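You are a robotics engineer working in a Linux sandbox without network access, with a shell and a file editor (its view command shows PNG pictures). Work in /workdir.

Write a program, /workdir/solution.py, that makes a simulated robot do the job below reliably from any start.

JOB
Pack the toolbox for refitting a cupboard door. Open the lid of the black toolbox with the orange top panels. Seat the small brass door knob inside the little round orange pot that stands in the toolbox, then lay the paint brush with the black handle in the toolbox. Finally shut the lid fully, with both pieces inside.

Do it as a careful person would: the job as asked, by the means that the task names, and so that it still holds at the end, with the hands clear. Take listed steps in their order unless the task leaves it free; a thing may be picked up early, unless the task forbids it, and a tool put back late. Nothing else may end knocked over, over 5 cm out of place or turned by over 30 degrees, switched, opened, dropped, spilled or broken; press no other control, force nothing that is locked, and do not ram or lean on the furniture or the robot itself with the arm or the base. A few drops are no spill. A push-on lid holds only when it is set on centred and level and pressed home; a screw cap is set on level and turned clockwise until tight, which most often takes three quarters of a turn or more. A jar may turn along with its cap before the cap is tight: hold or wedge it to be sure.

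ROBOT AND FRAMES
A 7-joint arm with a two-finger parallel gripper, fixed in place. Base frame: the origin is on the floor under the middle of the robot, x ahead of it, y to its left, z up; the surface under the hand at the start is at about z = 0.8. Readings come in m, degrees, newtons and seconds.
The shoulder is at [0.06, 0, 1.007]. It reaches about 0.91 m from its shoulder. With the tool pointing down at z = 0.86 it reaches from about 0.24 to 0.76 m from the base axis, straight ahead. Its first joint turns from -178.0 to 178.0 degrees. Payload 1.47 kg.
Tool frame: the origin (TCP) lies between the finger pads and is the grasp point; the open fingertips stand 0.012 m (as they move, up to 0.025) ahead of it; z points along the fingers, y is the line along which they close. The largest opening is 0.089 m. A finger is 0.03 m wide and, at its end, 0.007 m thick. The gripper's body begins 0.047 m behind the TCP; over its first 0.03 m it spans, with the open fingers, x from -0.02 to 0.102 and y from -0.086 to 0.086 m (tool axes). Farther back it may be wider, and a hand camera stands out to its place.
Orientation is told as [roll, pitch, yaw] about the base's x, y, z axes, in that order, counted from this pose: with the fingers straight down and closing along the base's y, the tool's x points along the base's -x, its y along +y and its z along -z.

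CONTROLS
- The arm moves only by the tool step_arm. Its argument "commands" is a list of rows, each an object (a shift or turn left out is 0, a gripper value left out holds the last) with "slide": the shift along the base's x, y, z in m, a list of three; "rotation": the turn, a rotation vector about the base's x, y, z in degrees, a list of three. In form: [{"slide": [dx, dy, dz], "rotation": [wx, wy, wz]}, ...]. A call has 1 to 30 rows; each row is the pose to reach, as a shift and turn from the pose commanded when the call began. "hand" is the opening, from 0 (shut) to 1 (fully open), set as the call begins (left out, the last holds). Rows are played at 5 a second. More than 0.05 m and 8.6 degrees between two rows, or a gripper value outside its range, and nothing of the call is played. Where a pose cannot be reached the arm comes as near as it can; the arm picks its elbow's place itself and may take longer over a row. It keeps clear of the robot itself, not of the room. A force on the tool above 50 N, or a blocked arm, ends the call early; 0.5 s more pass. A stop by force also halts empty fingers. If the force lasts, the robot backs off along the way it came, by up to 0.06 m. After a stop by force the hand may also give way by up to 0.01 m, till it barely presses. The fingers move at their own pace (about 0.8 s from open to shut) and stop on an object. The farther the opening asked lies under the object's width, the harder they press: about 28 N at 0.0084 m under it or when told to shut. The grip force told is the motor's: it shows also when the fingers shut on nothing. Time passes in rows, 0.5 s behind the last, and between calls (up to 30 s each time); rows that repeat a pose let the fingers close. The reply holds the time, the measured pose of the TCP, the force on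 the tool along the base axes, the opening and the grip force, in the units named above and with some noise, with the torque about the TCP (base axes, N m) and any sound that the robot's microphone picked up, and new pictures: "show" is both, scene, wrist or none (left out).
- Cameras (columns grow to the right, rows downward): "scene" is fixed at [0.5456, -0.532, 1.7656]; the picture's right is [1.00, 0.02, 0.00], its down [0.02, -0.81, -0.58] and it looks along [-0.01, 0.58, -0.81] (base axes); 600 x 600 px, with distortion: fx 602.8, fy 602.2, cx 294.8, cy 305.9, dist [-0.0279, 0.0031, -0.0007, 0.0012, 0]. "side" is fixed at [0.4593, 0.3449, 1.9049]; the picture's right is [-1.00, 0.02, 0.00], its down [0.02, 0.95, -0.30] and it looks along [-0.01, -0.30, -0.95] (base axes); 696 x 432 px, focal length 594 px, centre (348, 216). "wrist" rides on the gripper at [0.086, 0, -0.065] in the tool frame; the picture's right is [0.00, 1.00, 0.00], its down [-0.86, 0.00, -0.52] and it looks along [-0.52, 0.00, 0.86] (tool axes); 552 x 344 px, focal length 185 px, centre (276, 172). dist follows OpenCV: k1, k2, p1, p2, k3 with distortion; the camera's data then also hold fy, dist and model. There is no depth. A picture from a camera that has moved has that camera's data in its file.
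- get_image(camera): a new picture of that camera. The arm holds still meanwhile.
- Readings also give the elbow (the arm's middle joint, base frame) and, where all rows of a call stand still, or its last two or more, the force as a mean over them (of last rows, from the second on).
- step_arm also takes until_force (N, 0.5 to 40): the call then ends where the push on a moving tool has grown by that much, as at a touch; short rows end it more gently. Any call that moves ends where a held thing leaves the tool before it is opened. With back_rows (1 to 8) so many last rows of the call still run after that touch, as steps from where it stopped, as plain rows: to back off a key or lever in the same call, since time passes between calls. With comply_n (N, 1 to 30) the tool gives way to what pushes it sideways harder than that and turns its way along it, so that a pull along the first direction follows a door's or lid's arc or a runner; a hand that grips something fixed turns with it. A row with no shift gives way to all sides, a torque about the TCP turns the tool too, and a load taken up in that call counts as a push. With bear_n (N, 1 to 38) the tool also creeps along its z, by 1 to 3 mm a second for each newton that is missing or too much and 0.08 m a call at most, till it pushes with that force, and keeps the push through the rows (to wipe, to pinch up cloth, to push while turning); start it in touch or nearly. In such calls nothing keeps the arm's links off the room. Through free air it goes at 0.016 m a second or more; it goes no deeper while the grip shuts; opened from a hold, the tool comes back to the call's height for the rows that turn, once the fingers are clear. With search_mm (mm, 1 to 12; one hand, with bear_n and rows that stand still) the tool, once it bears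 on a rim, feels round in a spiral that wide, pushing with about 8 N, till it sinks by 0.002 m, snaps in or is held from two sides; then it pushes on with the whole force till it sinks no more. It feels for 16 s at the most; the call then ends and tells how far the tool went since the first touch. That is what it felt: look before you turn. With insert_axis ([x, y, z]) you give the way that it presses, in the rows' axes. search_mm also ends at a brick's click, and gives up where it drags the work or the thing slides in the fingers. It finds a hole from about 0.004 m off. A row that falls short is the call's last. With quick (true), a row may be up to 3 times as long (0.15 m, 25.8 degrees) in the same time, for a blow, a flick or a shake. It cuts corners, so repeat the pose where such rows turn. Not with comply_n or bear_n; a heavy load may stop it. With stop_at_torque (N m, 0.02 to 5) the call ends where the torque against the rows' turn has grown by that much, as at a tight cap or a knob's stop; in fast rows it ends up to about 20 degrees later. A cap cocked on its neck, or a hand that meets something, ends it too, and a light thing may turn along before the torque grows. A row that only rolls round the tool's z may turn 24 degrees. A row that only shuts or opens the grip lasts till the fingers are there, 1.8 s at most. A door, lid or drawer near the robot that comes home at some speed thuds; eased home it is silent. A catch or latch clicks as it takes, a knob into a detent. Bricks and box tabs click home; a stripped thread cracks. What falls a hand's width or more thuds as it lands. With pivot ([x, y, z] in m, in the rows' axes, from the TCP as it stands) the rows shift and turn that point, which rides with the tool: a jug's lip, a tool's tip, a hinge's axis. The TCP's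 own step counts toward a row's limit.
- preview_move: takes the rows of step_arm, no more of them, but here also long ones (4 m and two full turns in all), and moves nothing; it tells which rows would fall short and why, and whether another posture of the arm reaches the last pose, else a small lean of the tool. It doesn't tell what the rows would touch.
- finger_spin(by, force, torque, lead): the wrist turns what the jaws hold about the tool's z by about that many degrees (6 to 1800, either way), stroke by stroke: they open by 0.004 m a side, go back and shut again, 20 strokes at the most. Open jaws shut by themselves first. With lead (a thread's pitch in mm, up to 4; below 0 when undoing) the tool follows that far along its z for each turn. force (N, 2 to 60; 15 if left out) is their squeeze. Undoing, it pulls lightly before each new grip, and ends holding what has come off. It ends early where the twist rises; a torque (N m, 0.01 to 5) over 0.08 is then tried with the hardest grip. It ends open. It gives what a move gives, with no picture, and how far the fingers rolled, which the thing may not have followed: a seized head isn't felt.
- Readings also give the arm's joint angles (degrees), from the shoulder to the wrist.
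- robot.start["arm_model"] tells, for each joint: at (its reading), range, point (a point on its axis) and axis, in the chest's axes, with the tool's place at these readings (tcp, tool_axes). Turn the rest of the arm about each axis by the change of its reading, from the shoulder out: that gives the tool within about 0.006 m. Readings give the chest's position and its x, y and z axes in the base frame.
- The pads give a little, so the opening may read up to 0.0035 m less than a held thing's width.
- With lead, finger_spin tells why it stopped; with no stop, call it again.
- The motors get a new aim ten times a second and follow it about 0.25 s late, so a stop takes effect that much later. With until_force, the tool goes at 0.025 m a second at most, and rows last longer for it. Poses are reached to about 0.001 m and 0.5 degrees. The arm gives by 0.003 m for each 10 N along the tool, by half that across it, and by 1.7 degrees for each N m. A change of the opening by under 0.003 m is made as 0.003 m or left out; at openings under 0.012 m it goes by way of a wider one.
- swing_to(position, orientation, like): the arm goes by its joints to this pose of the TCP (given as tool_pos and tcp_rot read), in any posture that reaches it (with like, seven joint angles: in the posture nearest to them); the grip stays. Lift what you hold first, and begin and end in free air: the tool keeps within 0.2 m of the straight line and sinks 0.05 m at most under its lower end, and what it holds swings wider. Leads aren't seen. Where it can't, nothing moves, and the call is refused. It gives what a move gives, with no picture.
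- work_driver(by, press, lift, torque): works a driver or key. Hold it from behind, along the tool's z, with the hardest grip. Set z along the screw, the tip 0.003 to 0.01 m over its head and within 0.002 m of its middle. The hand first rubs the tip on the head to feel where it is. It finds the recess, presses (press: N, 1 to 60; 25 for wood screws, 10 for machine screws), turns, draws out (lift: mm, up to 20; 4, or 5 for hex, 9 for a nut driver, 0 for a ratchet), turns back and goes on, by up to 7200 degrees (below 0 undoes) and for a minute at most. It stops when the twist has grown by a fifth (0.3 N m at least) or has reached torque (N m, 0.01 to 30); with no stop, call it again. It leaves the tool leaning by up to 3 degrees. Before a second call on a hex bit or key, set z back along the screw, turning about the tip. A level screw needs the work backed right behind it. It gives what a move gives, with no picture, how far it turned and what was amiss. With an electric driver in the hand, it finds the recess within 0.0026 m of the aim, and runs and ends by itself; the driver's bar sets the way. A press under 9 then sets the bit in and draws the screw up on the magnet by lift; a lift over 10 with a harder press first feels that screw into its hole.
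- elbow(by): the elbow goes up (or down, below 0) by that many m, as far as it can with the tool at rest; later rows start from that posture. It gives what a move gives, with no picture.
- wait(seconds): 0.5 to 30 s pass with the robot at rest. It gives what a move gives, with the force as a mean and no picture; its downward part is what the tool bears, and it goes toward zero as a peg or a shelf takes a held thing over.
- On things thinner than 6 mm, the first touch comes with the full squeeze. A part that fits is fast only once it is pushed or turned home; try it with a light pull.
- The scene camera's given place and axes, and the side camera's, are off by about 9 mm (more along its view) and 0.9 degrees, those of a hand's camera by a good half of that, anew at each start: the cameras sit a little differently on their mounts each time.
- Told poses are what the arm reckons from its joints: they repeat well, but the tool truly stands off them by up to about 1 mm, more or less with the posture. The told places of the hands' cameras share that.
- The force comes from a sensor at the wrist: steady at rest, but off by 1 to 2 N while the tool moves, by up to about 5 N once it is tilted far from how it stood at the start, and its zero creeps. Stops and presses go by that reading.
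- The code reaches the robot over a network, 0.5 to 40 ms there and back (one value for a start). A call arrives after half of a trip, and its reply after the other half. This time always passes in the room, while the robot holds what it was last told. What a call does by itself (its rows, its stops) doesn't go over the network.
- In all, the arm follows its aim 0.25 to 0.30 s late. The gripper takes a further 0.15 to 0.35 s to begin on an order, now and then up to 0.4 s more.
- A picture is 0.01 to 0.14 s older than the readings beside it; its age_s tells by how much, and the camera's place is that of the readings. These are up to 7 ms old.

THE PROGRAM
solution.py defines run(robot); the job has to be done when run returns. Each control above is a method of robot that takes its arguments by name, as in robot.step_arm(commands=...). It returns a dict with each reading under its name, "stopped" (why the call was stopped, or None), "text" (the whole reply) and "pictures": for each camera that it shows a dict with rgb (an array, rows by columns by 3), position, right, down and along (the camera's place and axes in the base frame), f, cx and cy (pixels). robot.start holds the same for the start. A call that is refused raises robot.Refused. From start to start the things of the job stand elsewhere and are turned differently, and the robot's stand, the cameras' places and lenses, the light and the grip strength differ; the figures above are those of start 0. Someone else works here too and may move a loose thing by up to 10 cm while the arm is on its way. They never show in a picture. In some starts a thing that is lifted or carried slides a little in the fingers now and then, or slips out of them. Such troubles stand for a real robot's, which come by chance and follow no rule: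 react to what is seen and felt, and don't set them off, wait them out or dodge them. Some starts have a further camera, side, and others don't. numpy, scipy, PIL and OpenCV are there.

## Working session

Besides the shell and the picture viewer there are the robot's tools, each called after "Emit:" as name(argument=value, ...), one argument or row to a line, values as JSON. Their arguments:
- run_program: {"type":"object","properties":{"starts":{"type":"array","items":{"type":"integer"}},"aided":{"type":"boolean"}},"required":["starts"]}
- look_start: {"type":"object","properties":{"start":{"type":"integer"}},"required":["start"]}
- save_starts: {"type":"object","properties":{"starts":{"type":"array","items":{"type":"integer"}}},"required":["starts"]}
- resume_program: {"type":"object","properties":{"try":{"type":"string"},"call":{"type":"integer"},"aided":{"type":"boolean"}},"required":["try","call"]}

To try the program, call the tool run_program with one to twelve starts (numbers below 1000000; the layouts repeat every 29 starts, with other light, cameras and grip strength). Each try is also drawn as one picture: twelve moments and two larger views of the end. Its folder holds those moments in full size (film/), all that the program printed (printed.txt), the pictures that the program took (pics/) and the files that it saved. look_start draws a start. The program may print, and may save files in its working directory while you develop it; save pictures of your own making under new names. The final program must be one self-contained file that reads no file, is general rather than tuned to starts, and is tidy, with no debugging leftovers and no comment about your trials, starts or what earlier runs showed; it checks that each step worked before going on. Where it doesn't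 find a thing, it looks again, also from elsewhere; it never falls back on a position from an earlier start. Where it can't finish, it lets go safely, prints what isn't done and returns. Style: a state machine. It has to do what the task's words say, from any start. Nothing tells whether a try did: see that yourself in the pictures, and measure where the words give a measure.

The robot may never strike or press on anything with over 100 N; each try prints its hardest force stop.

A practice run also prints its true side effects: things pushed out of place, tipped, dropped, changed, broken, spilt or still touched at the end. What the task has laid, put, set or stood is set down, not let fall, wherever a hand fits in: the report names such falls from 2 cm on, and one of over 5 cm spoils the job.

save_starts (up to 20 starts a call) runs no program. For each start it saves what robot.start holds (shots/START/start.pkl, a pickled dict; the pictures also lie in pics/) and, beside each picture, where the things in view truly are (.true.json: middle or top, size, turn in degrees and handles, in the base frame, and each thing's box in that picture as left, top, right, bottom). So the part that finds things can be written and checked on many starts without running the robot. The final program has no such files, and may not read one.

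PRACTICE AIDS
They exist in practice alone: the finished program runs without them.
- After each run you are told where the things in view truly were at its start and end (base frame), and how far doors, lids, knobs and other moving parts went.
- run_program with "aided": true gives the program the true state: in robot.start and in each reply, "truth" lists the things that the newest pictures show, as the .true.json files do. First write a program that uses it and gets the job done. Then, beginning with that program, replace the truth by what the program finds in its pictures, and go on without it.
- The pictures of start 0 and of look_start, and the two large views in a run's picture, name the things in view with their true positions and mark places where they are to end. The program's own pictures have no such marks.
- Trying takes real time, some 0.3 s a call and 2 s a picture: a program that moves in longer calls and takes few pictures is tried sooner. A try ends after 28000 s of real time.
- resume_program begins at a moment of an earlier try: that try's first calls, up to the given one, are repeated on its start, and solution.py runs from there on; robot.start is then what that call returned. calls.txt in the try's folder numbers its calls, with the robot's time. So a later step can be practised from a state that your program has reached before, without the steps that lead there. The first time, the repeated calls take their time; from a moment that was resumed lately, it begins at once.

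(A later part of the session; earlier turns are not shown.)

```bash
cd /workdir/my; cat src/e_room.py src/f_things.py
```

```text
# ---------------------------------------------------------------- mapping the things on the bench

def texture(view):
    """Fine detail of a picture at even contrast, with a fourth channel that counts it as seen."""
    red, green, blue = np.moveaxis(np.log(view.rgb + 25), -1, 0)
    channels = np.dstack([(red + green + blue) / 3, 2 * (red - blue), 2 * (green - red)])
    detail = cv2.GaussianBlur(channels, (0, 0), 0.9) - cv2.GaussianBlur(channels, (0, 0), 2.5)
    detail /= np.sqrt(cv2.GaussianBlur((detail ** 2).sum(-1), (0, 0), 3) + 0.015 ** 2)[..., None]
    return np.dstack([detail, np.ones_like(red)]) * cv2.erode(view.visible, np.ones((5, 5), "u1"))[..., None]


def agreement(views, levels):
    """Plane sweep: how well the views agree on the detail in each grid cell, at each height."""
    textures, step, colour = [texture(view) for view in views], CELL / 2, np.array([[1.0, 1, 1, 0]])
    size, scores = (2 * GRID.shape[1], 2 * GRID.shape[0]), []
    for z in levels:
        total, squares = np.zeros(size[::-1] + (4,), "f4"), np.zeros(size[::-1], "f4")
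        for view, detail in zip(views, textures):
            lens = np.array([[view.focal, 0, view.middle[0]], [0, view.focal, view.middle[1]], [0, 0, 1]])
            corner = GRID[0, 0] + [-step / 2, -step / 2, z - BENCH] - view.place
            warp = lens @ view.axes.T @ np.column_stack([[step, 0, 0], [0, step, 0], corner])
            flat = cv2.warpPerspective(detail, warp, size, flags=cv2.WARP_INVERSE_MAP | cv2.INTER_LINEAR)
            total += flat
            squares += cv2.transform(flat * flat, colour)
        pairs = cv2.GaussianBlur(total[..., 3] * (total[..., 3] - 1) + 4, (0, 0), 1.5)
        score = cv2.GaussianBlur(cv2.transform(total * total, colour) - squares, (0, 0), 1.5) / pairs
        scores.append(cv2.resize(score, None, fx=0.5, fy=0.5, interpolation=cv2.INTER_AREA))
    return np.array(scores)


def ramp(values, low, high):
    return np.clip((values - low) / (high - low), 0, 1)


def tones(rgb, grey):
    """Brightness, warmth and hue (0 red, 1 yellow) of colours, measured against the lid's dark grey."""
    red, green, blue = np.moveaxis(np.nan_to_num(rgb) / grey, -1, 0)
    total = red + green + blue
    return total / 3, (red - blue) / (total + 0.7), (green - blue) / np.maximum(red - blue, 0.02)


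def disc(radius, step):
    return (np.linalg.norm(patch(0, np.ceil(radius / step) * step, step), axis=-1) <= radius).astype("f4")


def disc_contrast(image, radius, rim, step):
    """Mean of an image over a disc about each pixel, and its mean over the ring around that."""
    outer = disc(radius + rim, step)
    inner = disc(radius, step)
    inner = np.pad(inner, (len(outer) - len(inner)) // 2)
    return [cv2.filter2D(image.astype("f4"), -1, k / k.sum()) for k in (inner, outer - inner)]


def past_the_box(views, box):
    corners = box.to_base(np.column_stack(combinations([-.218, .218], [-.118, .118], [BENCH, RIM + 0.045])))
    return [view.without(corners) for view in views]


def past_the_robot(views):
    column = SHOULDER + rings((0.11, -0.3), (0.11, 0.1))
    stand = np.column_stack(combinations([-0.16, 0.18], [-0.15, 0.24], [0.3, 0.75]))
    return [view.without(column).without(stand) for view in views]


def map_heights(views, box, knob, grey):
    """Heights of the things around the toolbox, from the plane sweep and from the dark mouths of open tubs."""
    levels = np.arange(BENCH - 3 * CELL, TALLEST + 3 * CELL, CELL)
    scores = agreement(past_the_robot(views), levels)
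    peaks = (scores > 0.15) & (scores > 0.8 * scores.max(0))
    labels, count = ndimage.label(peaks)
    mass = ndimage.sum(scores - 0.15, labels, np.arange(count + 1))
    found = (peaks & (mass[labels] > 2.0)).any(0) & (scores.argmax(0) < len(levels) - 2)
    heights = np.where(found, levels[scores.argmax(0)], BENCH).clip(BENCH)
    tops = GRID + (heights - BENCH)[..., None] * UP
    heights[sum(view.sample(tops)[1].astype(int) for view in past_the_box(views, box)) < 2] = BENCH
    from_knob = np.ones_like(heights) if knob is None else distance_map(knob.place)
    heights[from_knob < 0.028] = BENCH
    labels, _ = ndimage.label(ndimage.binary_dilation(heights > LOW_THINGS))
    speck = np.bincount(labels.ravel())[labels] < np.where(from_knob < 0.07, 90, 28)
    heights[speck & (heights > LOW_THINGS)] = BENCH
    tall = ndimage.binary_closing(heights > BENCH + 0.17, disc(0.09, CELL))
    heights[tall] = np.maximum(heights[tall], BENCH + 0.2)

    brightness = tones(mosaic(views, GRID + 0.085 * UP), grey)[0]
    inside, around = disc_contrast((brightness > 0.05) & (brightness < 0.4), 0.07, 0.03, CELL)
    score = inside - around
    if score.max() > 0.5:
        heights[distance_map(GRID.reshape(-1, 3)[score.argmax()]) < 0.08] = BENCH + 0.088
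    heights[(box.footprint_distance(GRID) < 0.012) | (GRID_RADIUS < 0.15)] = BENCH
    seen = sum(view.sample(GRID + 0.1 * UP)[1].astype(int) for view in views)
    return np.where((seen < 2) & (GRID_RADIUS > 0.24), TALLEST, heights)


class Bench:
    """Plan of the bench top: how far each grid cell lies inside its edge, where it is bare, and where things lie."""

    def __init__(self, views, box, things, heights, grey):
        views, from_box = past_the_box(views, box), box.footprint_distance(GRID)
        from_things = distance_map(np.vstack([box.centre] + [thing.points() for thing in things]))
        dark, seen = 0, 0
        for view in views:
            colours, visible = view.sample(GRID)
            brightness, warm, _ = tones(colours, grey)
            dark = dark + (visible & (brightness < 1.8) & (np.abs(warm) < 0.03))
            seen = seen + visible
        flat = heights < BENCH + 0.02
        self.bare = (seen >= 2) & (dark > 0.6 * seen) & flat
        labels, _ = ndimage.label(ndimage.binary_opening(self.bare & (dark > 0.75 * seen), disc(0.02, CELL)))
        beside = labels[(np.minimum(from_box, from_things) < 0.08) & (GRID_RADIUS > 0.25) & (labels > 0)]
        top = np.isin(labels, beside) & (GRID_RADIUS > 0.25) | (from_box < -0.08) | (from_things < 0.02)
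        area = np.zeros(top.shape, "u1")
        cv2.fillConvexPoly(area, cv2.convexHull(np.argwhere(top)[:, ::-1].astype("i4")), 1)
        self.depth = ndimage.distance_transform_edt(area) * CELL

        brightness, warm, _ = tones(mosaic(views, GRID + 0.004 * UP), grey)
        white = (brightness > 2) & (warm - 0.02 * brightness < np.where(self.depth > 0.024, -0.01, -0.04))
        self.cords = (brightness < 0.7 * ndimage.median_filter(brightness, 7)) & (from_box > 0.03)
        paper = ndimage.binary_opening(white, np.ones((2, 2)))
        coloured = (warm > 0.07) & ndimage.binary_dilation(area, disc(0.016, CELL))
        tall = ndimage.binary_fill_holes(ndimage.binary_closing(heights > LOW_THINGS))
        stand = (GRID_RADIUS < 0.14) | (np.linalg.norm(GRID[..., :2] - POLE, axis=-1) < 0.06)
        self.busy = (paper | coloured | ndimage.binary_opening(tall, np.ones((4, 4))) | stand) & (from_box > 0)

    def clearance(self, things):
        """Distance of each grid cell from whatever stands or lies on the bench, the toolbox aside."""
        return distance_map(np.vstack([SHOULDER] + [thing.points() for thing in things]), self.busy) - CELL / 2


# ---------------------------------------------------------------- finding the knob, the brush and the pot

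def brass(rgb, grey):
    brightness, warm, hue = tones(rgb, grey)
    return ramp(warm, 0.03, 0.07) * ramp(hue, 0.52, 0.62) * (hue < 1.15) * (brightness > 0.6)


def orange(rgb, grey):
    brightness, warm, hue = tones(rgb, grey)
    return ramp(warm, 0.07, 0.14) * ramp(hue, 0.5, 0.42)


def knob_candidates(views, centre, reach, grey):
    """Middles of small round brass patches at the height of centre, best first."""
    step = 0.003
    points = patch(centre, reach, step)
    colours = mosaic(views, points)
    brightness, warm, _ = tones(colours, grey)
    image = np.where(np.isnan(colours[..., 0]), 0.2, brass(colours, grey))
    rich = image * ramp(warm + 0.04 * ramp(brightness, 2.5, 3.2), 0.09, 0.13)
    rich = np.maximum(rich, 0.85 * cv2.morphologyEx(rich, cv2.MORPH_CLOSE, disc(0.01, step).astype("u1")))
    score = disc_contrast(rich, 0.015, 0.01, step)[0] - 2.5 * disc_contrast(image, 0.027, 0.02, step)[1]
    peaks = (score == ndimage.maximum_filter(score, 21)) & (score > 0.4)
    return points[peaks][np.argsort(-score[peaks])]


KNOB_HEAD, KNOB_WIDTH = 0.029, 0.032
KNOB = rings((0.0152, 0.0), (0.0152, 0.003), (0.0162, 0.028), (0.0145, 0.032), (0.008, 0.035))
POT_RADIUS, POT_HEIGHT = 0.033, 0.044
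POT = rings((0.0315, 0.0), (0.0335, POT_HEIGHT))
COMPASS = level(rad(np.arange(0, 360, 15.0)))[:, :2]


class Round:
    """A solid of revolution that stands on a level surface, or lies on it with its top towards heading."""

    def __init__(self, shape, place, heading=None):
        self.shape, self.place, self.heading = shape, np.asarray(place, float), heading
        self.upright = heading is None

    def points(self):
        if self.upright:
            return self.place + self.shape
        lying = (self.shape - UP * self.shape[:, 2].max() / 2) @ (turn(UP, self.heading) @ turn([0, 1, 0], np.pi / 2)).T
        return self.place + lying - UP * lying[:, 2].min()

    def moved(self, place, spin):
        return Round(self.shape, place, None if self.upright else self.heading + spin)

    def balls(self):
        return np.append(self.place + 0.017 * UP, 0.024)[None]


def outline(view, strength, seed, size):
    """Extent, in each compass direction of the picture, of the coloured patch at a point; None if there is none."""
    pixel = view.project(seed)
    span = size * view.focal / max((seed - view.place) @ view.axes[:, 2], 0.02)
    rows, columns = np.indices(strength.shape)
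    distance = np.hypot(columns - pixel[0], rows - pixel[1]) / span
    mask = cv2.morphologyEx((strength > 0.4).astype("u1"), cv2.MORPH_OPEN, np.ones((2, 2), "u1")) * (distance < 1.05)
    labels, _ = ndimage.label(cv2.dilate(mask, np.ones((3, 3), "u1")))
    mask = (mask > 0) & np.isin(labels, labels[(distance < 0.45) & (mask > 0)])
    if mask.sum() < 0.2 * span ** 2 or view.visible[distance < 0.5].sum() < 0.7 * span ** 2:
        return None
    return (np.argwhere(mask)[:, ::-1] @ COMPASS.T).max(0) + 0.3


def fit_round(views, strength, shape, seed, floor, grey):
    """Fits a standing or lying solid to its outlines in the views. Returns it and its misfit in m, or None."""
    size = 2 * np.abs(shape[:, 0]).max()
    seen = [(view, outline(view, strength(view.rgb, grey), seed, 1.1 * size)) for view in views]
    seen = [(view, extent) for view, extent in seen if extent is not None]
    if not seen:
        return None

    def solid(values):
        return Round(shape, [values[0], values[1], floor], *values[2:])

    def misfit(values):
        points = solid(values).points()
        gaps = []
        for view, extent in seen:
            gap = extent - (view.project(points) @ COMPASS.T).max(0)
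            gaps.append((gap - np.clip(np.median(gap), 0, 3)) * ((seed - view.place) @ view.axes[:, 2]) / view.focal)
        return np.concatenate(gaps)

    best = None
    for heading in [[]] + [[h] for h in rad(np.arange(0, 360, 45))]:
        result = least_squares(misfit, [*seed[:2], *heading], loss="cauchy", f_scale=0.002, max_nfev=20,
                               x_scale=[0.01, 0.01, 0.3][:2 + len(heading)])
        error = np.abs(result.fun).mean()
        if best is None or error * (1.5 if heading else 1) < best[2]:
            best = (solid(result.x), error, error * (1.5 if heading else 1))
    return best[:2]


def floor_under(box, point):
    return FLOOR if box.footprint_distance(point) < -0.01 else BENCH


def find_knob(view, near, reach, box, grey):
    """The knob within reach of a point, or None."""
    for seed in knob_candidates([view], near * [1, 1, 0] + (BENCH + 0.024) * UP, reach + 0.05, grey)[:3]:
        fitted = fit_round([view], brass, KNOB, seed, floor_under(box, seed), grey)
        if fitted and fitted[1] < 0.0028 and np.linalg.norm((seed - near)[:2]) < reach:
            return fitted[0]
    return None


def knob_share(views, pot, grey):
    """How much of a knob-sized patch in the pot looks like brass, in the view that shows most."""
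    points = patch(pot.place + 0.032 * UP, 0.034, 0.002)
    mouth = np.linalg.norm((points - pot.place)[..., :2], axis=-1) < 0.02
    return max(disc_contrast(brass(mosaic([view], points), grey), 0.012, 0.004, 0.002)[0][mouth].max() for view in views)


def floor_points(box, height, step=0.002):
    x, y = np.meshgrid(np.arange(-0.194, 0.195, step), np.arange(-0.094, 0.095, step))
    return box.to_base(np.stack([x, y, np.full_like(x, height)], -1))


def find_pot(views, box, grey):
    """The orange pot in the open toolbox, standing or lying; None if it does not show."""
    points = floor_points(box, FLOOR + POT_HEIGHT / 2)
    share = disc_contrast(orange(mosaic(views, points), grey), 0.028, 0.01, 0.002)[0]
    if share.max() < 0.55:
        return None
    fitted = fit_round(views, orange, POT, points[share > 0.95 * share.max()].mean(0), FLOOR, grey)
    return fitted[0] if fitted and fitted[1] < 0.004 else None


def find_contents(views, box, pot, grey):
    """The pot and the tool beside it as solids (end, end, radius, top) in the box's frame."""
    ends = box.to_local(pot.points()).reshape(2, -1, 3).mean(1)
    solids = [(ends[0], ends[1] + 0.05 * UP * pot.upright, POT_RADIUS + 0.001, pot.points()[:, 2].max())]
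    middle = pot.points().mean(0)
    points = floor_points(box, FLOOR + 0.016)
    colours = mosaic([view.without(middle + 1.25 * (pot.points() - middle)) for view in views], points)
    local = box.to_local(points)
    coloured = local[ndimage.binary_opening(orange(colours, grey) > 0.5, np.ones((3, 3)))]
    if len(coloured) < 20:
        return solids
    centre = coloured.mean(0)
    along = np.linalg.svd(coloured - centre, full_matrices=False)[2][0]
    first, last = np.percentile((coloured - centre) @ along, [0.5, 99.5])
    solids.append((centre + (first + 0.012) * along, centre + (last - 0.011) * along, 0.0165, RIM))
    brightness = tones(colours, grey)[0]
    shiny = local[brightness > 1.35 * ndimage.median_filter(brightness, 15) + 0.1] - centre
    reach = shiny[np.abs(shiny @ np.cross(UP, along)) < 0.007] @ along
    side = 1 if (reach > last + 0.01).sum() > (reach < first - 0.01).sum() else -1
    return solids + [(centre, centre + side * 0.15 * along, 0.004, RIM)]


BRUSH_EDGE = np.array([(-0.110, 0.007), (-0.05, 0.0105), (-0.01, 0.007), (0.009, 0.0245), (0.11, 0.0245)])
BRUSH_BANDS = (0.0245, 0.0545, 0.094)
BRUSH_THICKNESS = 0.016


class Brush:
    """The black-handled brush lying flat; its x runs from the handle to the bristles."""

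    def __init__(self, place, yaw):
        self.place, self.yaw, self.axes = np.asarray(place, float), yaw, turn(UP, yaw)

    def points(self):
        return self.place + brush_outline() @ self.axes.T

    def moved(self, place, spin):
        return Brush(place, self.yaw + spin)

    def balls(self):
        x = np.linspace(-0.1, 0.1, 9)
        centres = self.place + x[:, None] * self.axes[:, 0] + BRUSH_THICKNESS / 2 * UP
        return np.column_stack([centres, np.where(x < 0, 0.014, 0.026)])


def brush_outline():
    x, side = combinations(np.linspace(-0.11, 0.11, 23), [-1, 0, 1])
    return np.column_stack([x, side * np.interp(x, *BRUSH_EDGE.T), 0 * x])


def brush_candidates(views, centre, reach, grey, least=0.6):
    """Brushes lying at the height of centre, best first: brown bristles, a steel band, then a black handle."""
    step = 0.003
    points = patch(centre + 0.012 * UP, reach, step)
    brightness, warm, _ = tones(mosaic(views, points), grey)
    brown = ramp(warm, 0.035, 0.065) * ramp(warm, 0.16, 0.13) * ramp(brightness, 2.7, 2.2)
    steel = ramp(brightness, 1.2, 1.7) * (0.3 + 0.7 * ramp(warm, 0.01, -0.008)) * ramp(warm, 0.05, 0.02)
    black = ramp(brightness, 1.9, 1.45) * ramp(np.abs(warm), 0.06, 0.03) * (brightness > 0.05)
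    parts = [(brown, [.062, .075, .088], [-.007, .007]), (brown, [.062, .088], [-.018, .018]),
             (steel, [.032, .04, .047], [-.018, 0]), (steel, [.032, .04, .047], [0, .018]),
             (black, [.009, .018], [-.017, 0, .017]), (black, [-.1, -.08, -.06], [0]), (black, [-.04, -.02, -.005], [0]),
             (1 - brown, [.104], [-.018, 0, .018]), (1 - brown, [.062, .088], [-.033, .033])]
    inside, around = disc_contrast(brown, 0.021, 0.018, step)
    likely = (inside - around).ravel()
    order = np.argsort(-likely)[:1200]
    seeds = points.reshape(-1, 3)[order[likely[order] > 0.35]]
    if not len(seeds):
        return []
    index, yaw = combinations(np.arange(len(seeds)), rad(np.arange(0, 360, 5)))
    poses = np.column_stack([(seeds[index] - 0.075 * level(yaw))[:, :2], yaw])
    score = 1.0
    for image, xs, ys in parts:
        cells = (place_points(poses, np.column_stack(combinations(xs, ys, [0.0]))) - points[0, 0]) / step
        score = score * ndimage.map_coordinates(image, [cells[..., 1], cells[..., 0]], order=1).mean(1)
    found = []
    while score.max() > least and len(found) < 3:
        best = poses[score.argmax()]
        found.append(Brush([best[0], best[1], centre[2]], best[2]))
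        score[(np.linalg.norm(poses[:, :2] - best[:2], axis=1) < 0.04) & (np.abs(wrap(poses[:, 2] - best[2])) < 0.6)] = 0
    return found


def fit_brush(views, brush):
    """Refines a brush's pose on its outline and on the bands across its head."""
    x, side = combinations(np.r_[np.linspace(-0.1, -0.02, 9), -0.003, 0.003, np.linspace(0.014, 0.09, 8)], [-1, 1])
    band, y = combinations(BRUSH_BANDS, np.linspace(-0.02, 0.02, 5))
    marks = np.vstack([np.column_stack([x, side * np.interp(x, *BRUSH_EDGE.T), 0.01 + 0 * x]),
                       np.column_stack([band, y, 0.014 + 0 * y])])
    normals = np.array([[0, 1, 0]] * len(x) + [[1, 0, 0]] * len(y))
    marks[:, 2] += brush.place[2]
    pose = np.array([*brush.place[:2], brush.yaw])
    for step in (0.002, 0.0007):
        offsets = step * np.arange(-4, 5)
        poses = pose + np.column_stack(combinations(offsets, offsets, 12 * offsets))
        score = 0
        for view in views:
            (a, seen), (b, _) = (view.sample(place_points(poses, marks + s * (0.001 + step / 2) * normals)) for s in (1, -1))
            change = np.linalg.norm(np.log((a + 10) / (b + 10)), axis=-1)
            score = score + np.where(seen.all(0), np.sqrt(change), 0).sum(1)
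        pose = poses[np.argmax(score)] if np.max(score) > 0 else pose
    return Brush([pose[0], pose[1], brush.place[2]], pose[2])


def find_brush(view, near, reach, box, grey):
    found = brush_candidates([view], near * [1, 1, 0] + floor_under(box, near) * UP, reach + 0.1, grey, 0.45)
    return fit_brush([view], found[0]) if found else None


def brush_in_box(views, box, grey):
    """The brush if it lies within the walls of the open toolbox, where it may well be in shadow; else None."""
    for brush in brush_candidates(views, box.to_base([0, 0, FLOOR]), 0.22, grey, 0.2):
        if box.footprint_distance(brush.points()).max() < 0:
            return brush
    return None


def looks_the_same(first, second, brush):
    """Whether two views agree on the strip where the brush lay."""
    x, y = np.meshgrid(np.arange(-0.125, 0.125, 0.002), np.arange(-0.03, 0.031, 0.002))
    points = brush.place + np.stack([x, y, 0.011 + 0 * x], -1) @ brush.axes.T
    (a, seen), (b, also_seen) = first.sample(points), second.sample(points)
    a, b = (np.log(cv2.blur(colours, (3, 3))[seen & also_seen].mean(-1) + 15) for colours in (a, b))
    return len(a) > 300 and np.corrcoef(a, b)[0, 1] > 0.75
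```

```bash
cd /workdir/my; cat src/h_plan.py src/x_dev.py
```

```text
# ---------------------------------------------------------------- ways to work the lid

HANDLE_OPENING = 0.027
HANDLE_DEPTH = fingertip(HANDLE_THICKNESS) - 0.010
STAND_OFF = 0.035
LEANS = rad([-30, -15, 0, 15, 30, 42, 54, 64])


def handle_pose(box, grip, back=0.0):
    """Tool pose on the handle. grip: shift along the bar, side of the camera, lean along the bar, and the lean
    across it with the lid shut and open; between those the bar rolls in the fingers."""
    shift, side, along, shut, opened = grip
    axes = box.lid_axes() @ turn([1, 0, 0], shut + (opened - shut) * box.lid / LID_OPEN) @ hand_frame(side, along)
    bar = box.on_lid(HANDLE + np.multiply.outer(shift, [1, 0, 0]))
    return bar - (HANDLE_DEPTH + back) * axes[..., 2], axes


def handle_station(box, grips, back=0.0, opening=HANDLE_OPENING):
    return (*handle_pose(box, grips, back), {"opening": opening, "box": box, "close": True, "on_handle": True})


def plan_swing(room, now=None):
    """The grip for swinging the lid by its handle, and the postures before it with the lid open and shut; or None."""
    grips = np.array(combinations([0, -0.025, 0.025], [0, np.pi], LEANS, rad([-45, -25, 0, 25, 45]),
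                                  rad([-20, 0, 20, 35, 45, 54])))
    shift, _, along, shut, opened = grips
    cost = 6 * np.abs(shift) + 0.5 * along ** 2 + 0.3 * (shut ** 2 + opened ** 2) + 0.25 * np.abs(opened - shut)
    stations = [handle_station(room.box.with_lid(LID_OPEN), grips, back) for back in (0, STAND_OFF, 0)]
    stations += [handle_station(room.box.with_lid(lid), grips, 0, HANDLE_THICKNESS) for lid in rad([85, 65, 45, 22])]
    stations += [handle_station(room.box.with_lid(0.0), grips, back) for back in (0, STAND_OFF)]
    found = motions(room, stations, cost, now, swivels=(0, 35, -35, 70, -70))
    return (grips[:, found[0][0]], found[0][1][1], found[0][1][-1]) if found else None


# ---------------------------------------------------------------- ways to slide the toolbox

SLIDE_STEP = np.array([0.016, 0.016, rad(5)])
SLIDE_SCALE = np.array([1.0, 1.0, 0.24])
TWIST = rad(18)


def awkwardness(poses):
    """How far box poses lie, in degrees, outside those that let the arm reach round the lid and all of the floor.

    The lid must not open straight away from the robot, nor stand straight between it and the box.
    """
    offset = poses[:, :2] - SHOULDER[:2]
    distance = np.linalg.norm(offset, axis=1)
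    hinge = np.degrees(np.abs(wrap(poses[:, 2] + np.pi / 2 - np.arctan2(offset[:, 1], offset[:, 0]))))
    least = np.interp(distance, [0.35, 0.5, 0.6, 0.7, 0.8], [30, 52, 66, 76, 90])
    most = np.interp(distance, [0.5, 0.6, 0.75, 0.8], [170, 138, 128, 115])
    return np.maximum(np.maximum(least - hinge, hinge - most), 0) + 300 * np.maximum(np.abs(distance - 0.54) - 0.2, 0)


def slide_tree(box, clearance, depth):
    """Poses that the box can be slid to without touching anything or leaving the bench.

    Returns a lattice of poses, the cost of getting to each, and the pose that each is best reached from.
    """
    index = np.indices((29, 29, 53)).reshape(3, -1).T
    poses, start = box.pose() + (index - [14, 14, 26]) * SLIDE_STEP, len(index) // 2
    x, y = combinations(np.linspace(-1, 1, 29), np.linspace(-1, 1, 17))
    edge = np.column_stack([x * HALF_LENGTH, y * HALF_WIDTH, 0 * x])[np.maximum(np.abs(x), np.abs(y)) == 1]
    gap = read_map(clearance, place_points(poses, edge)).min(1)
    support = read_map(depth, place_points(poses, np.array([[0, 0, 0], [0, 0.05, 0]]))).min(1)
    free = (gap > min(0.006, gap[start] - 0.002)) & (support > min(0.08, support[start] - 0.002))
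    toll = 1 + 3 * ramp(gap, 0.03, 0.0) ** 2
    links = []
    for step in np.indices((3, 3, 3)).reshape(3, -1).T[:13] - 1:
        a = np.flatnonzero(free & ((index + step >= 0) & (index + step <= index[-1])).all(1))
        b = a + step @ [29 * 53, 53, 1]
        length = np.linalg.norm(step * SLIDE_STEP * SLIDE_SCALE) * (toll[a] + toll[b]) / 2
        links.append(np.column_stack([length, a, b])[free[b]])
    length, a, b = np.vstack(links).T
    graph = sparse.csr_matrix((length, (a.astype(int), b.astype(int))), shape=(len(index),) * 2)
    cost, parents = dijkstra(graph, directed=False, indices=start, return_predecessors=True)
    return poses, cost + 0.03 * toll, parents


def slide_courses(box, clearance, depth):
    """Yields courses (rows of poses) that take the box to where it is easier to work at, the most promising first."""
    poses, cost, parents = slide_tree(box, clearance, depth)
    cost, tried = cost + 0.02 * awkwardness(poses), box.pose()
    for _ in range(30):
        cost[np.linalg.norm((poses - tried) * SLIDE_SCALE, axis=1) < 0.03] = np.inf
        chain = [cost.argmin()]
        if np.isinf(cost[chain[0]]):
            return
        while parents[chain[-1]] >= 0:
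            chain.append(parents[chain[-1]])
        course, tried = poses[chain[::-1]], poses[chain[0]]
        course[1:-1] = (course[:-2] + 2 * course[1:-1] + course[2:]) / 4
        yield course


def plan_drag(room, course, now):
    """The grip and first posture for leading the shut box along a course by its handle, or None."""
    grips = np.array(combinations([0.0], [0, np.pi], LEANS, rad([0, -15, 15, -30, 30, -45, 45]), [0.0]))
    cost = grips[2] ** 2 + 2 * grips[3] ** 2
    ahead = course + np.outer(np.sign(np.gradient(course[:, 2]).round(2)), [0, 0, TWIST])
    stations = [handle_station(Toolbox(*course[0]), grips, back) for back in (STAND_OFF, 0)]
    stations += [handle_station(Toolbox(*pose), grips, 0, HANDLE_THICKNESS) for pose in ahead[1:]]
    stations += [handle_station(Toolbox(*course[-1]), grips, back) for back in (0, STAND_OFF)]
    found = motions(room, stations, cost, now, swivels=(0, 35, -35, 70, -70))
    return (grips[:, found[0][0]], found[0][1][0]) if found else None


# ---------------------------------------------------------------- ways to pick and place

PITCHES = rad([-42, -30, -20, -10, 0, 10, 20, 30, 42, 54, 64])


class Move:
    """A planned reach: the tool's pose at the thing, the place above it, and the arm's posture there."""

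    def __init__(self, stations, index, track, cost, **details):
        self.place, self.axes = (part[index] for part in stations[0][:2])
        self.above, self.opening = stations[-1][0][index], stations[0][2]["opening"]
        self.posture, self.cost = track[-1], cost
        self.__dict__.update({name: values[index] for name, values in details.items()})

    def resembles(self, other):
        return np.linalg.norm(self.place - other.place) < 0.02 and np.trace(self.axes.T @ other.axes) > 2.6


def reaches(room, place, axes, opening, lift, cost, now, **details):
    """The straight reaches down to these tool poses that the arm can make, cheapest first."""
    arguments = {"opening": opening, "close": True}
    stations = [(place + share * lift, axes, arguments) for share in (0, 0.45, 1)]
    return [Move(stations, *found, **details) for found in motions(room, stations, cost, now) if np.isfinite(found[2])]


def tip_drop(axes, opening):
    """How far the lowest corner of the fingertips lies below their middle."""
    return 0.015 * np.abs(axes[..., 2, 0]) + (opening / 2 + 0.007) * np.abs(axes[..., 2, 1])


def pick_lift(floor, axes):
    return 0.14 * UP if floor > BENCH else 0.09 * unit(1.5 * UP - axes[..., 2])


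def mismatch_cost(places, pitch, weight):
    """Cost of the best of these ways to set a thing down, for each pitch of the hand that it is picked with."""
    costs, pitches = np.array([(np.inf, 0)] + [(move.cost, move.pitch) for move in places]).T
    change = pitches - pitch[:, None]
    return np.where(np.abs(change) < rad(35), costs + weight * change ** 2, np.inf).min(1)


class Piece:
    """One of the things to pack: where it was last seen, and how far it has got."""

    def __init__(self):
        self.thing, self.near = None, np.array([0.55, 0.0, BENCH])
        self.stowed = self.abandoned = False
        self.fetches, self.parkings_left = 0, 2
        self.failed = []

    def untried(self, moves):
        """The moves, with those that are like one that failed put last."""
        return sorted(moves, key=lambda move: move.cost + 2 * sum(map(move.resembles, self.failed)))

    def plan_pick(self, room, places=None, now=None):
        """The best way to take the piece, or None; given places, it has to suit one of them.

        Where a mapped thing stands too close, the fingers may feel their way down beside it.
        """
        moves = self.picks(room, self.thing, places, now)
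        if not moves and read_map(distance_map(SHOULDER, room.heights > LOW_THINGS), self.thing.points()).min() < 0.03:
            moves = self.picks(room.without(self.thing.points(), 0.025), self.thing, places, now)
            for move in moves:
                move.cost -= 60 * min(room.hand_gap(move.place[None], move.axes[None], move.opening, close=True)[0], 0)
        return self.untried(moves)[0] if moves else None

    def plan_parking(self, room, bench, clearance, grasp, now):
        """A way to put the piece, so held, on a bare part of the bench where it can be taken with the lid open."""
        opened = room.with_box(room.box.with_lid(LID_OPEN))
        clearance = np.minimum(clearance, distance_map(SHOULDER, bench.cords | (room.box.footprint_distance(GRID) < 0.015)))
        spots = GRID[::3, ::3][(bench.bare & (bench.depth > 0.04) & (np.abs(GRID_RADIUS - 0.55) < 0.25))[::3, ::3]]
        index, spin = combinations(np.arange(len(spots)), rad(np.arange(0, 360, 20)))
        poses = np.column_stack([spots[index, :2], spin])
        points = place_points(poses, self.thing.points()[::2] - self.thing.place)
        gap = np.minimum(read_map(clearance, points), read_map(bench.depth, points) - 0.015).min(1)
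        poses, gap = poses[gap > 0.012], gap[gap > 0.012]
        place = place_points(poses, (grasp.place - self.thing.place + (BENCH + 0.001) * UP)[None])[:, 0]
        axes = turn(UP, poses[:, 2]) @ grasp.axes
        cost = (ramp(gap, 0.05, 0.0) + 2 * ramp(opened.box.distances(place + 0.2 * UP)[0], 0.22, 0.0)
                + 8 * np.maximum(np.abs(np.linalg.norm((place - SHOULDER)[:, :2], axis=1) - 0.5) - 0.12, 0)
                + np.linalg.norm(place - grasp.place, axis=1))
        moves = reaches(room, place, axes, grasp.opening, pick_lift(BENCH, axes), cost, now, pose=poses)
        places, chosen = self.places(opened), []
        for move in self.untried(moves):
            if len(chosen) < 12 and not any(map(move.resembles, chosen)):
                move.thing = self.thing.moved([*move.pose[:2], BENCH], move.pose[2])
                move.cost += min([pick.cost for pick in self.picks(opened, move.thing, places, None)] + [np.inf])
                chosen.append(move)
        return next((move for move in self.untried(chosen) if np.isfinite(move.cost)), None)


class KnobPiece(Piece):
    name, widths, slack = "the knob", (0.024, 0.049), 0.008
    find = staticmethod(find_knob)

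    def recheck(self, first, second, box, grey):
        """How far the knob lies off its place in a second view; None if it has gone."""
        seen = find_knob(second, self.thing.place, 0.03, box, grey)
        shift = None if seen is None else (seen.place - self.thing.place) * [1, 1, 0]
        return shift if seen is not None and np.linalg.norm(shift) < 0.012 else None

    def picks(self, room, knob, places, now):
        heading, pitch, roll, aside = combinations(rad(np.arange(0, 360, 15)), PITCHES, rad([0, -12, 12, -24, 24]), [0, -0.009, 0.009])
        axes = hand_frame(heading, pitch, roll)
        cost = 0.5 * pitch ** 2 + 0.3 * np.maximum(-pitch, 0) + 12 * roll ** 2 + 120 * np.abs(aside)
        if knob.upright:
            height, opening = KNOB_HEAD - 0.005 * bool(self.failed), 0.056
        else:
            height, opening = KNOB_WIDTH / 2, 0.06
            cost += 0.4 * np.cos(heading - knob.heading) ** 2 + np.sin(2 * (heading - knob.heading)) ** 2
        depth = np.minimum((height - 0.002 - tip_drop(axes, KNOB_WIDTH)) / -axes[:, 2, 2], 0.007)
        point = knob.place + height * UP + aside[:, None] * level(heading)
        place = point - (fingertip(KNOB_WIDTH) - depth)[:, None] * axes[..., 2]
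        if places is not None:
            cost += mismatch_cost(places, pitch, 2.0)
        return reaches(room, place, axes, opening, pick_lift(knob.place[2], axes), cost, now, pitch=pitch)

    def places(self, room, grasp=None, now=None):
        """Ways to hold the knob in the pot's mouth. As long as the pot has not been seen, either end of the box will do."""
        ends = [-0.6 * HALF_LENGTH, 0.6 * HALF_LENGTH] if room.pot is None else [room.pot.place[0]]
        x, heading, pitch, roll = combinations(ends, room.box.yaw + rad(np.arange(0, 360, 15)), PITCHES, rad([0, -10, 10, -20, 20]))
        pot = room.box.to_base(np.column_stack([x, 0 * x + (0 if room.pot is None else room.pot.place[1]), 0 * x + FLOOR]))
        axes, tip = hand_frame(heading, pitch, roll), fingertip(KNOB_WIDTH)
        middle = apply(axes, 0.004 * UP if grasp is None else grasp.load[0, :3] * [1, 0, 1] - tip * UP)
        tips = pot - middle * [1, 1, 0] + (POT_HEIGHT + 0.002 + tip_drop(axes, KNOB_WIDTH + 0.006))[:, None] * UP
        cost = 1.5 * pitch ** 2 + 5 * roll ** 2 + (0 if grasp is None else 2 * (pitch - grasp.pitch) ** 2)
        return reaches(room, tips - tip * axes[..., 2], axes, KNOB_WIDTH + 0.006, 0.125 * UP, cost, now, pitch=pitch)


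class BrushPiece(Piece):
    name, widths, slack = "the brush", (0.01, 0.027), 0.022
    find = staticmethod(find_brush)
    GRIPS = list(zip(*combinations([-0.035, -0.06, -0.085], [0, np.pi])))
    WIDTH, RELEASE = 0.021, 0.027

    def recheck(self, first, second, box, grey):
        return np.zeros(3) if looks_the_same(first, second, self.thing) else None

    def picks(self, room, brush, places, now):
        """Ways to take the brush by its handle; a grip is a place along the brush and the side of the camera."""
        grip, pitch, roll = combinations(range(len(self.GRIPS)), PITCHES, rad([0, -8, 8, -16, 16, -24, 24, -32, 32]))
        along, side = np.array(self.GRIPS)[grip].T
        axes = hand_frame(brush.yaw + side, pitch, roll)
        depth = (BRUSH_THICKNESS / 2 - 0.001 - tip_drop(axes, self.RELEASE)) / -axes[:, 2, 2]
        point = brush.place + along[:, None] * brush.axes[:, 0] + BRUSH_THICKNESS / 2 * UP
        place = point - (fingertip(self.WIDTH) - depth)[:, None] * axes[..., 2]
        cost = 0.8 * pitch ** 2 + 8 * roll ** 2 + 8 * (along.max() - along)
        for i in range(len(self.GRIPS) if places is not None else 0):
            cost[grip == i] += mismatch_cost([move for move in places if move.grip == i], pitch[grip == i], 8.0)
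        return reaches(room, place, axes, 0.034, pick_lift(brush.place[2], axes), cost, now, grip=grip, pitch=pitch, depth=depth)

    def places(self, room, grasp=None, now=None):
        """Ways to lay the brush on the box's floor, as it is held or else with any grip."""
        if grasp is None:
            return [move for grip in range(len(self.GRIPS)) for move in self.lays(room, grip, PITCHES, 0.004, 0.0, now)]
        changes = rad([0, -10, 10, -20, 20, -34, 34])
        return self.lays(room, grasp.grip, grasp.pitch + changes, grasp.depth, 8 * changes ** 2, now)

    def lays(self, room, grip, pitches, depth, pitch_cost, now):
        (along, side), (beds, spare) = self.GRIPS[grip], brush_beds(room)
        bed, which, roll = combinations(range(len(beds)), range(len(pitches)), rad([0, -7, 7, -14, 14, -21, 21]))
        yaw, pitch = room.box.yaw + beds[bed, 2], pitches[which]
        axes = hand_frame(yaw + side, pitch, roll)
        height = np.maximum(BRUSH_THICKNESS / 2 + 0.02 * np.abs(roll), tip_drop(axes, self.RELEASE) - depth * axes[:, 2, 2])
        point = room.box.to_base(beds[bed] * [1, 1, 0]) + along * level(yaw) + (FLOOR + height)[:, None] * UP
        place = point - (fingertip(self.WIDTH) - depth) * axes[..., 2]
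        cost = (0.5 * pitches ** 2 + pitch_cost)[which] + 3 * roll ** 2 + 1.5 * ramp(spare[bed], 0.018, 0) ** 2
        return reaches(room, place, axes, self.RELEASE, 0.145 * UP, cost, now, pitch=pitch, grip=grip + 0 * bed, bed=beds[bed])


def brush_beds(room):
    """Poses in the box's frame where the brush lies free on the floor, and their room to spare."""
    beds = np.column_stack(combinations(np.arange(-0.075, 0.076, 0.025), np.arange(-0.064, 0.065, 0.004),
                                        rad(np.add.outer([0, 180], [0, -7, 7, -15, 15, -25, 25]))))
    points = place_points(beds, brush_outline() + (FLOOR + 0.015) * UP)
    walls = np.minimum(0.188 - np.abs(points[..., 0]), 0.096 - np.abs(points[..., 1]))
    spare = np.minimum(walls, room.contents_distance(points)).min(1)
    return beds[spare > 0.005], spare[spare > 0.005]


import pickle, faulthandler, time, traceback
HOME=[]; J=[]; LOG=[]; SHOTS=[]; TRUTH=[]; NOW=['']
np.set_printoptions(precision=3,suppress=True,linewidth=200)
def log(*a):
    if a[0]=='STATE':
        NOW[0]=a[1]
        if a[1]=='choose':
            if not HOME: HOME.append(J[0].box.pose())
            return
    s=' '.join(str(x) for x in a); LOG.append(s); open('log.txt','a').write(s+'\n')
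class Spy:
    def __init__(s,r): s.r=r; s.start=r.start; s.Refused=r.Refused; s.n=0; s.last=r.start
    def __getattr__(s,name):
        f=getattr(s.r,name)
        def g(**k):
            s.n+=1
            try: o=f(**k)
            except s.r.Refused as e: log('  #%d %s REFUSED %s'%(s.n,name,str(e)[:150])); raise
            if name=='get_image':
                p=dict(o['pictures']['wrist']); p['rgb']=cv2.imencode('.png',np.asarray(p['rgb']))[1]
                SHOTS.append((NOW[0],p,{x:s.last[x] for x in ('tool_pos','tcp_rot','width','joint angles')},o.get('truth'))); log('  #%d photo %d'%(s.n,len(SHOTS)-1))
            else:
                s.last=o; heard=[l for l in o['text'].split('\n') if 'heard' in l]
                if name!='swing_to' or o['stopped'] or heard:
                    log('  #%d t%.0f %s'%(s.n,o['t'],name),len(k.get('commands',[])),{a:round(b,3) for a,b in k.items() if isinstance(b,(int,float))},np.array(o['tool_pos']),'w%.4f'%o['width'],'F',np.round(o['wrist_force'],1),o['stopped'] or '',*heard)
            return o
        return g
_run=run
def run(robot):
    faulthandler.dump_traceback_later(2400,exit=True); t0=time.time(); spy=Spy(robot); J.clear(); HOME.clear(); SHOTS.clear()
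    init=Job.__init__
    def keep(self,r): J.append(self); init(self,r)
    Job.__init__=keep
    try: _run(spy)
    except Exception: print(traceback.format_exc()[-700:])
    Job.__init__=init
    j=J[0]
    pickle.dump(dict(shots=SHOTS,mount=j.arm.mount_error,box=None if j.box is None else j.box.pose(),home=HOME[0] if HOME else None,heights=j.room.heights,grey=j.grey,bench=None if j.bench is None else j.bench.__dict__),open('data.pkl','wb'))
    print('%.0f s real, %.0f sim'%(time.time()-t0,spy.last['t']))
    faulthandler.cancel_dump_traceback_later()
```

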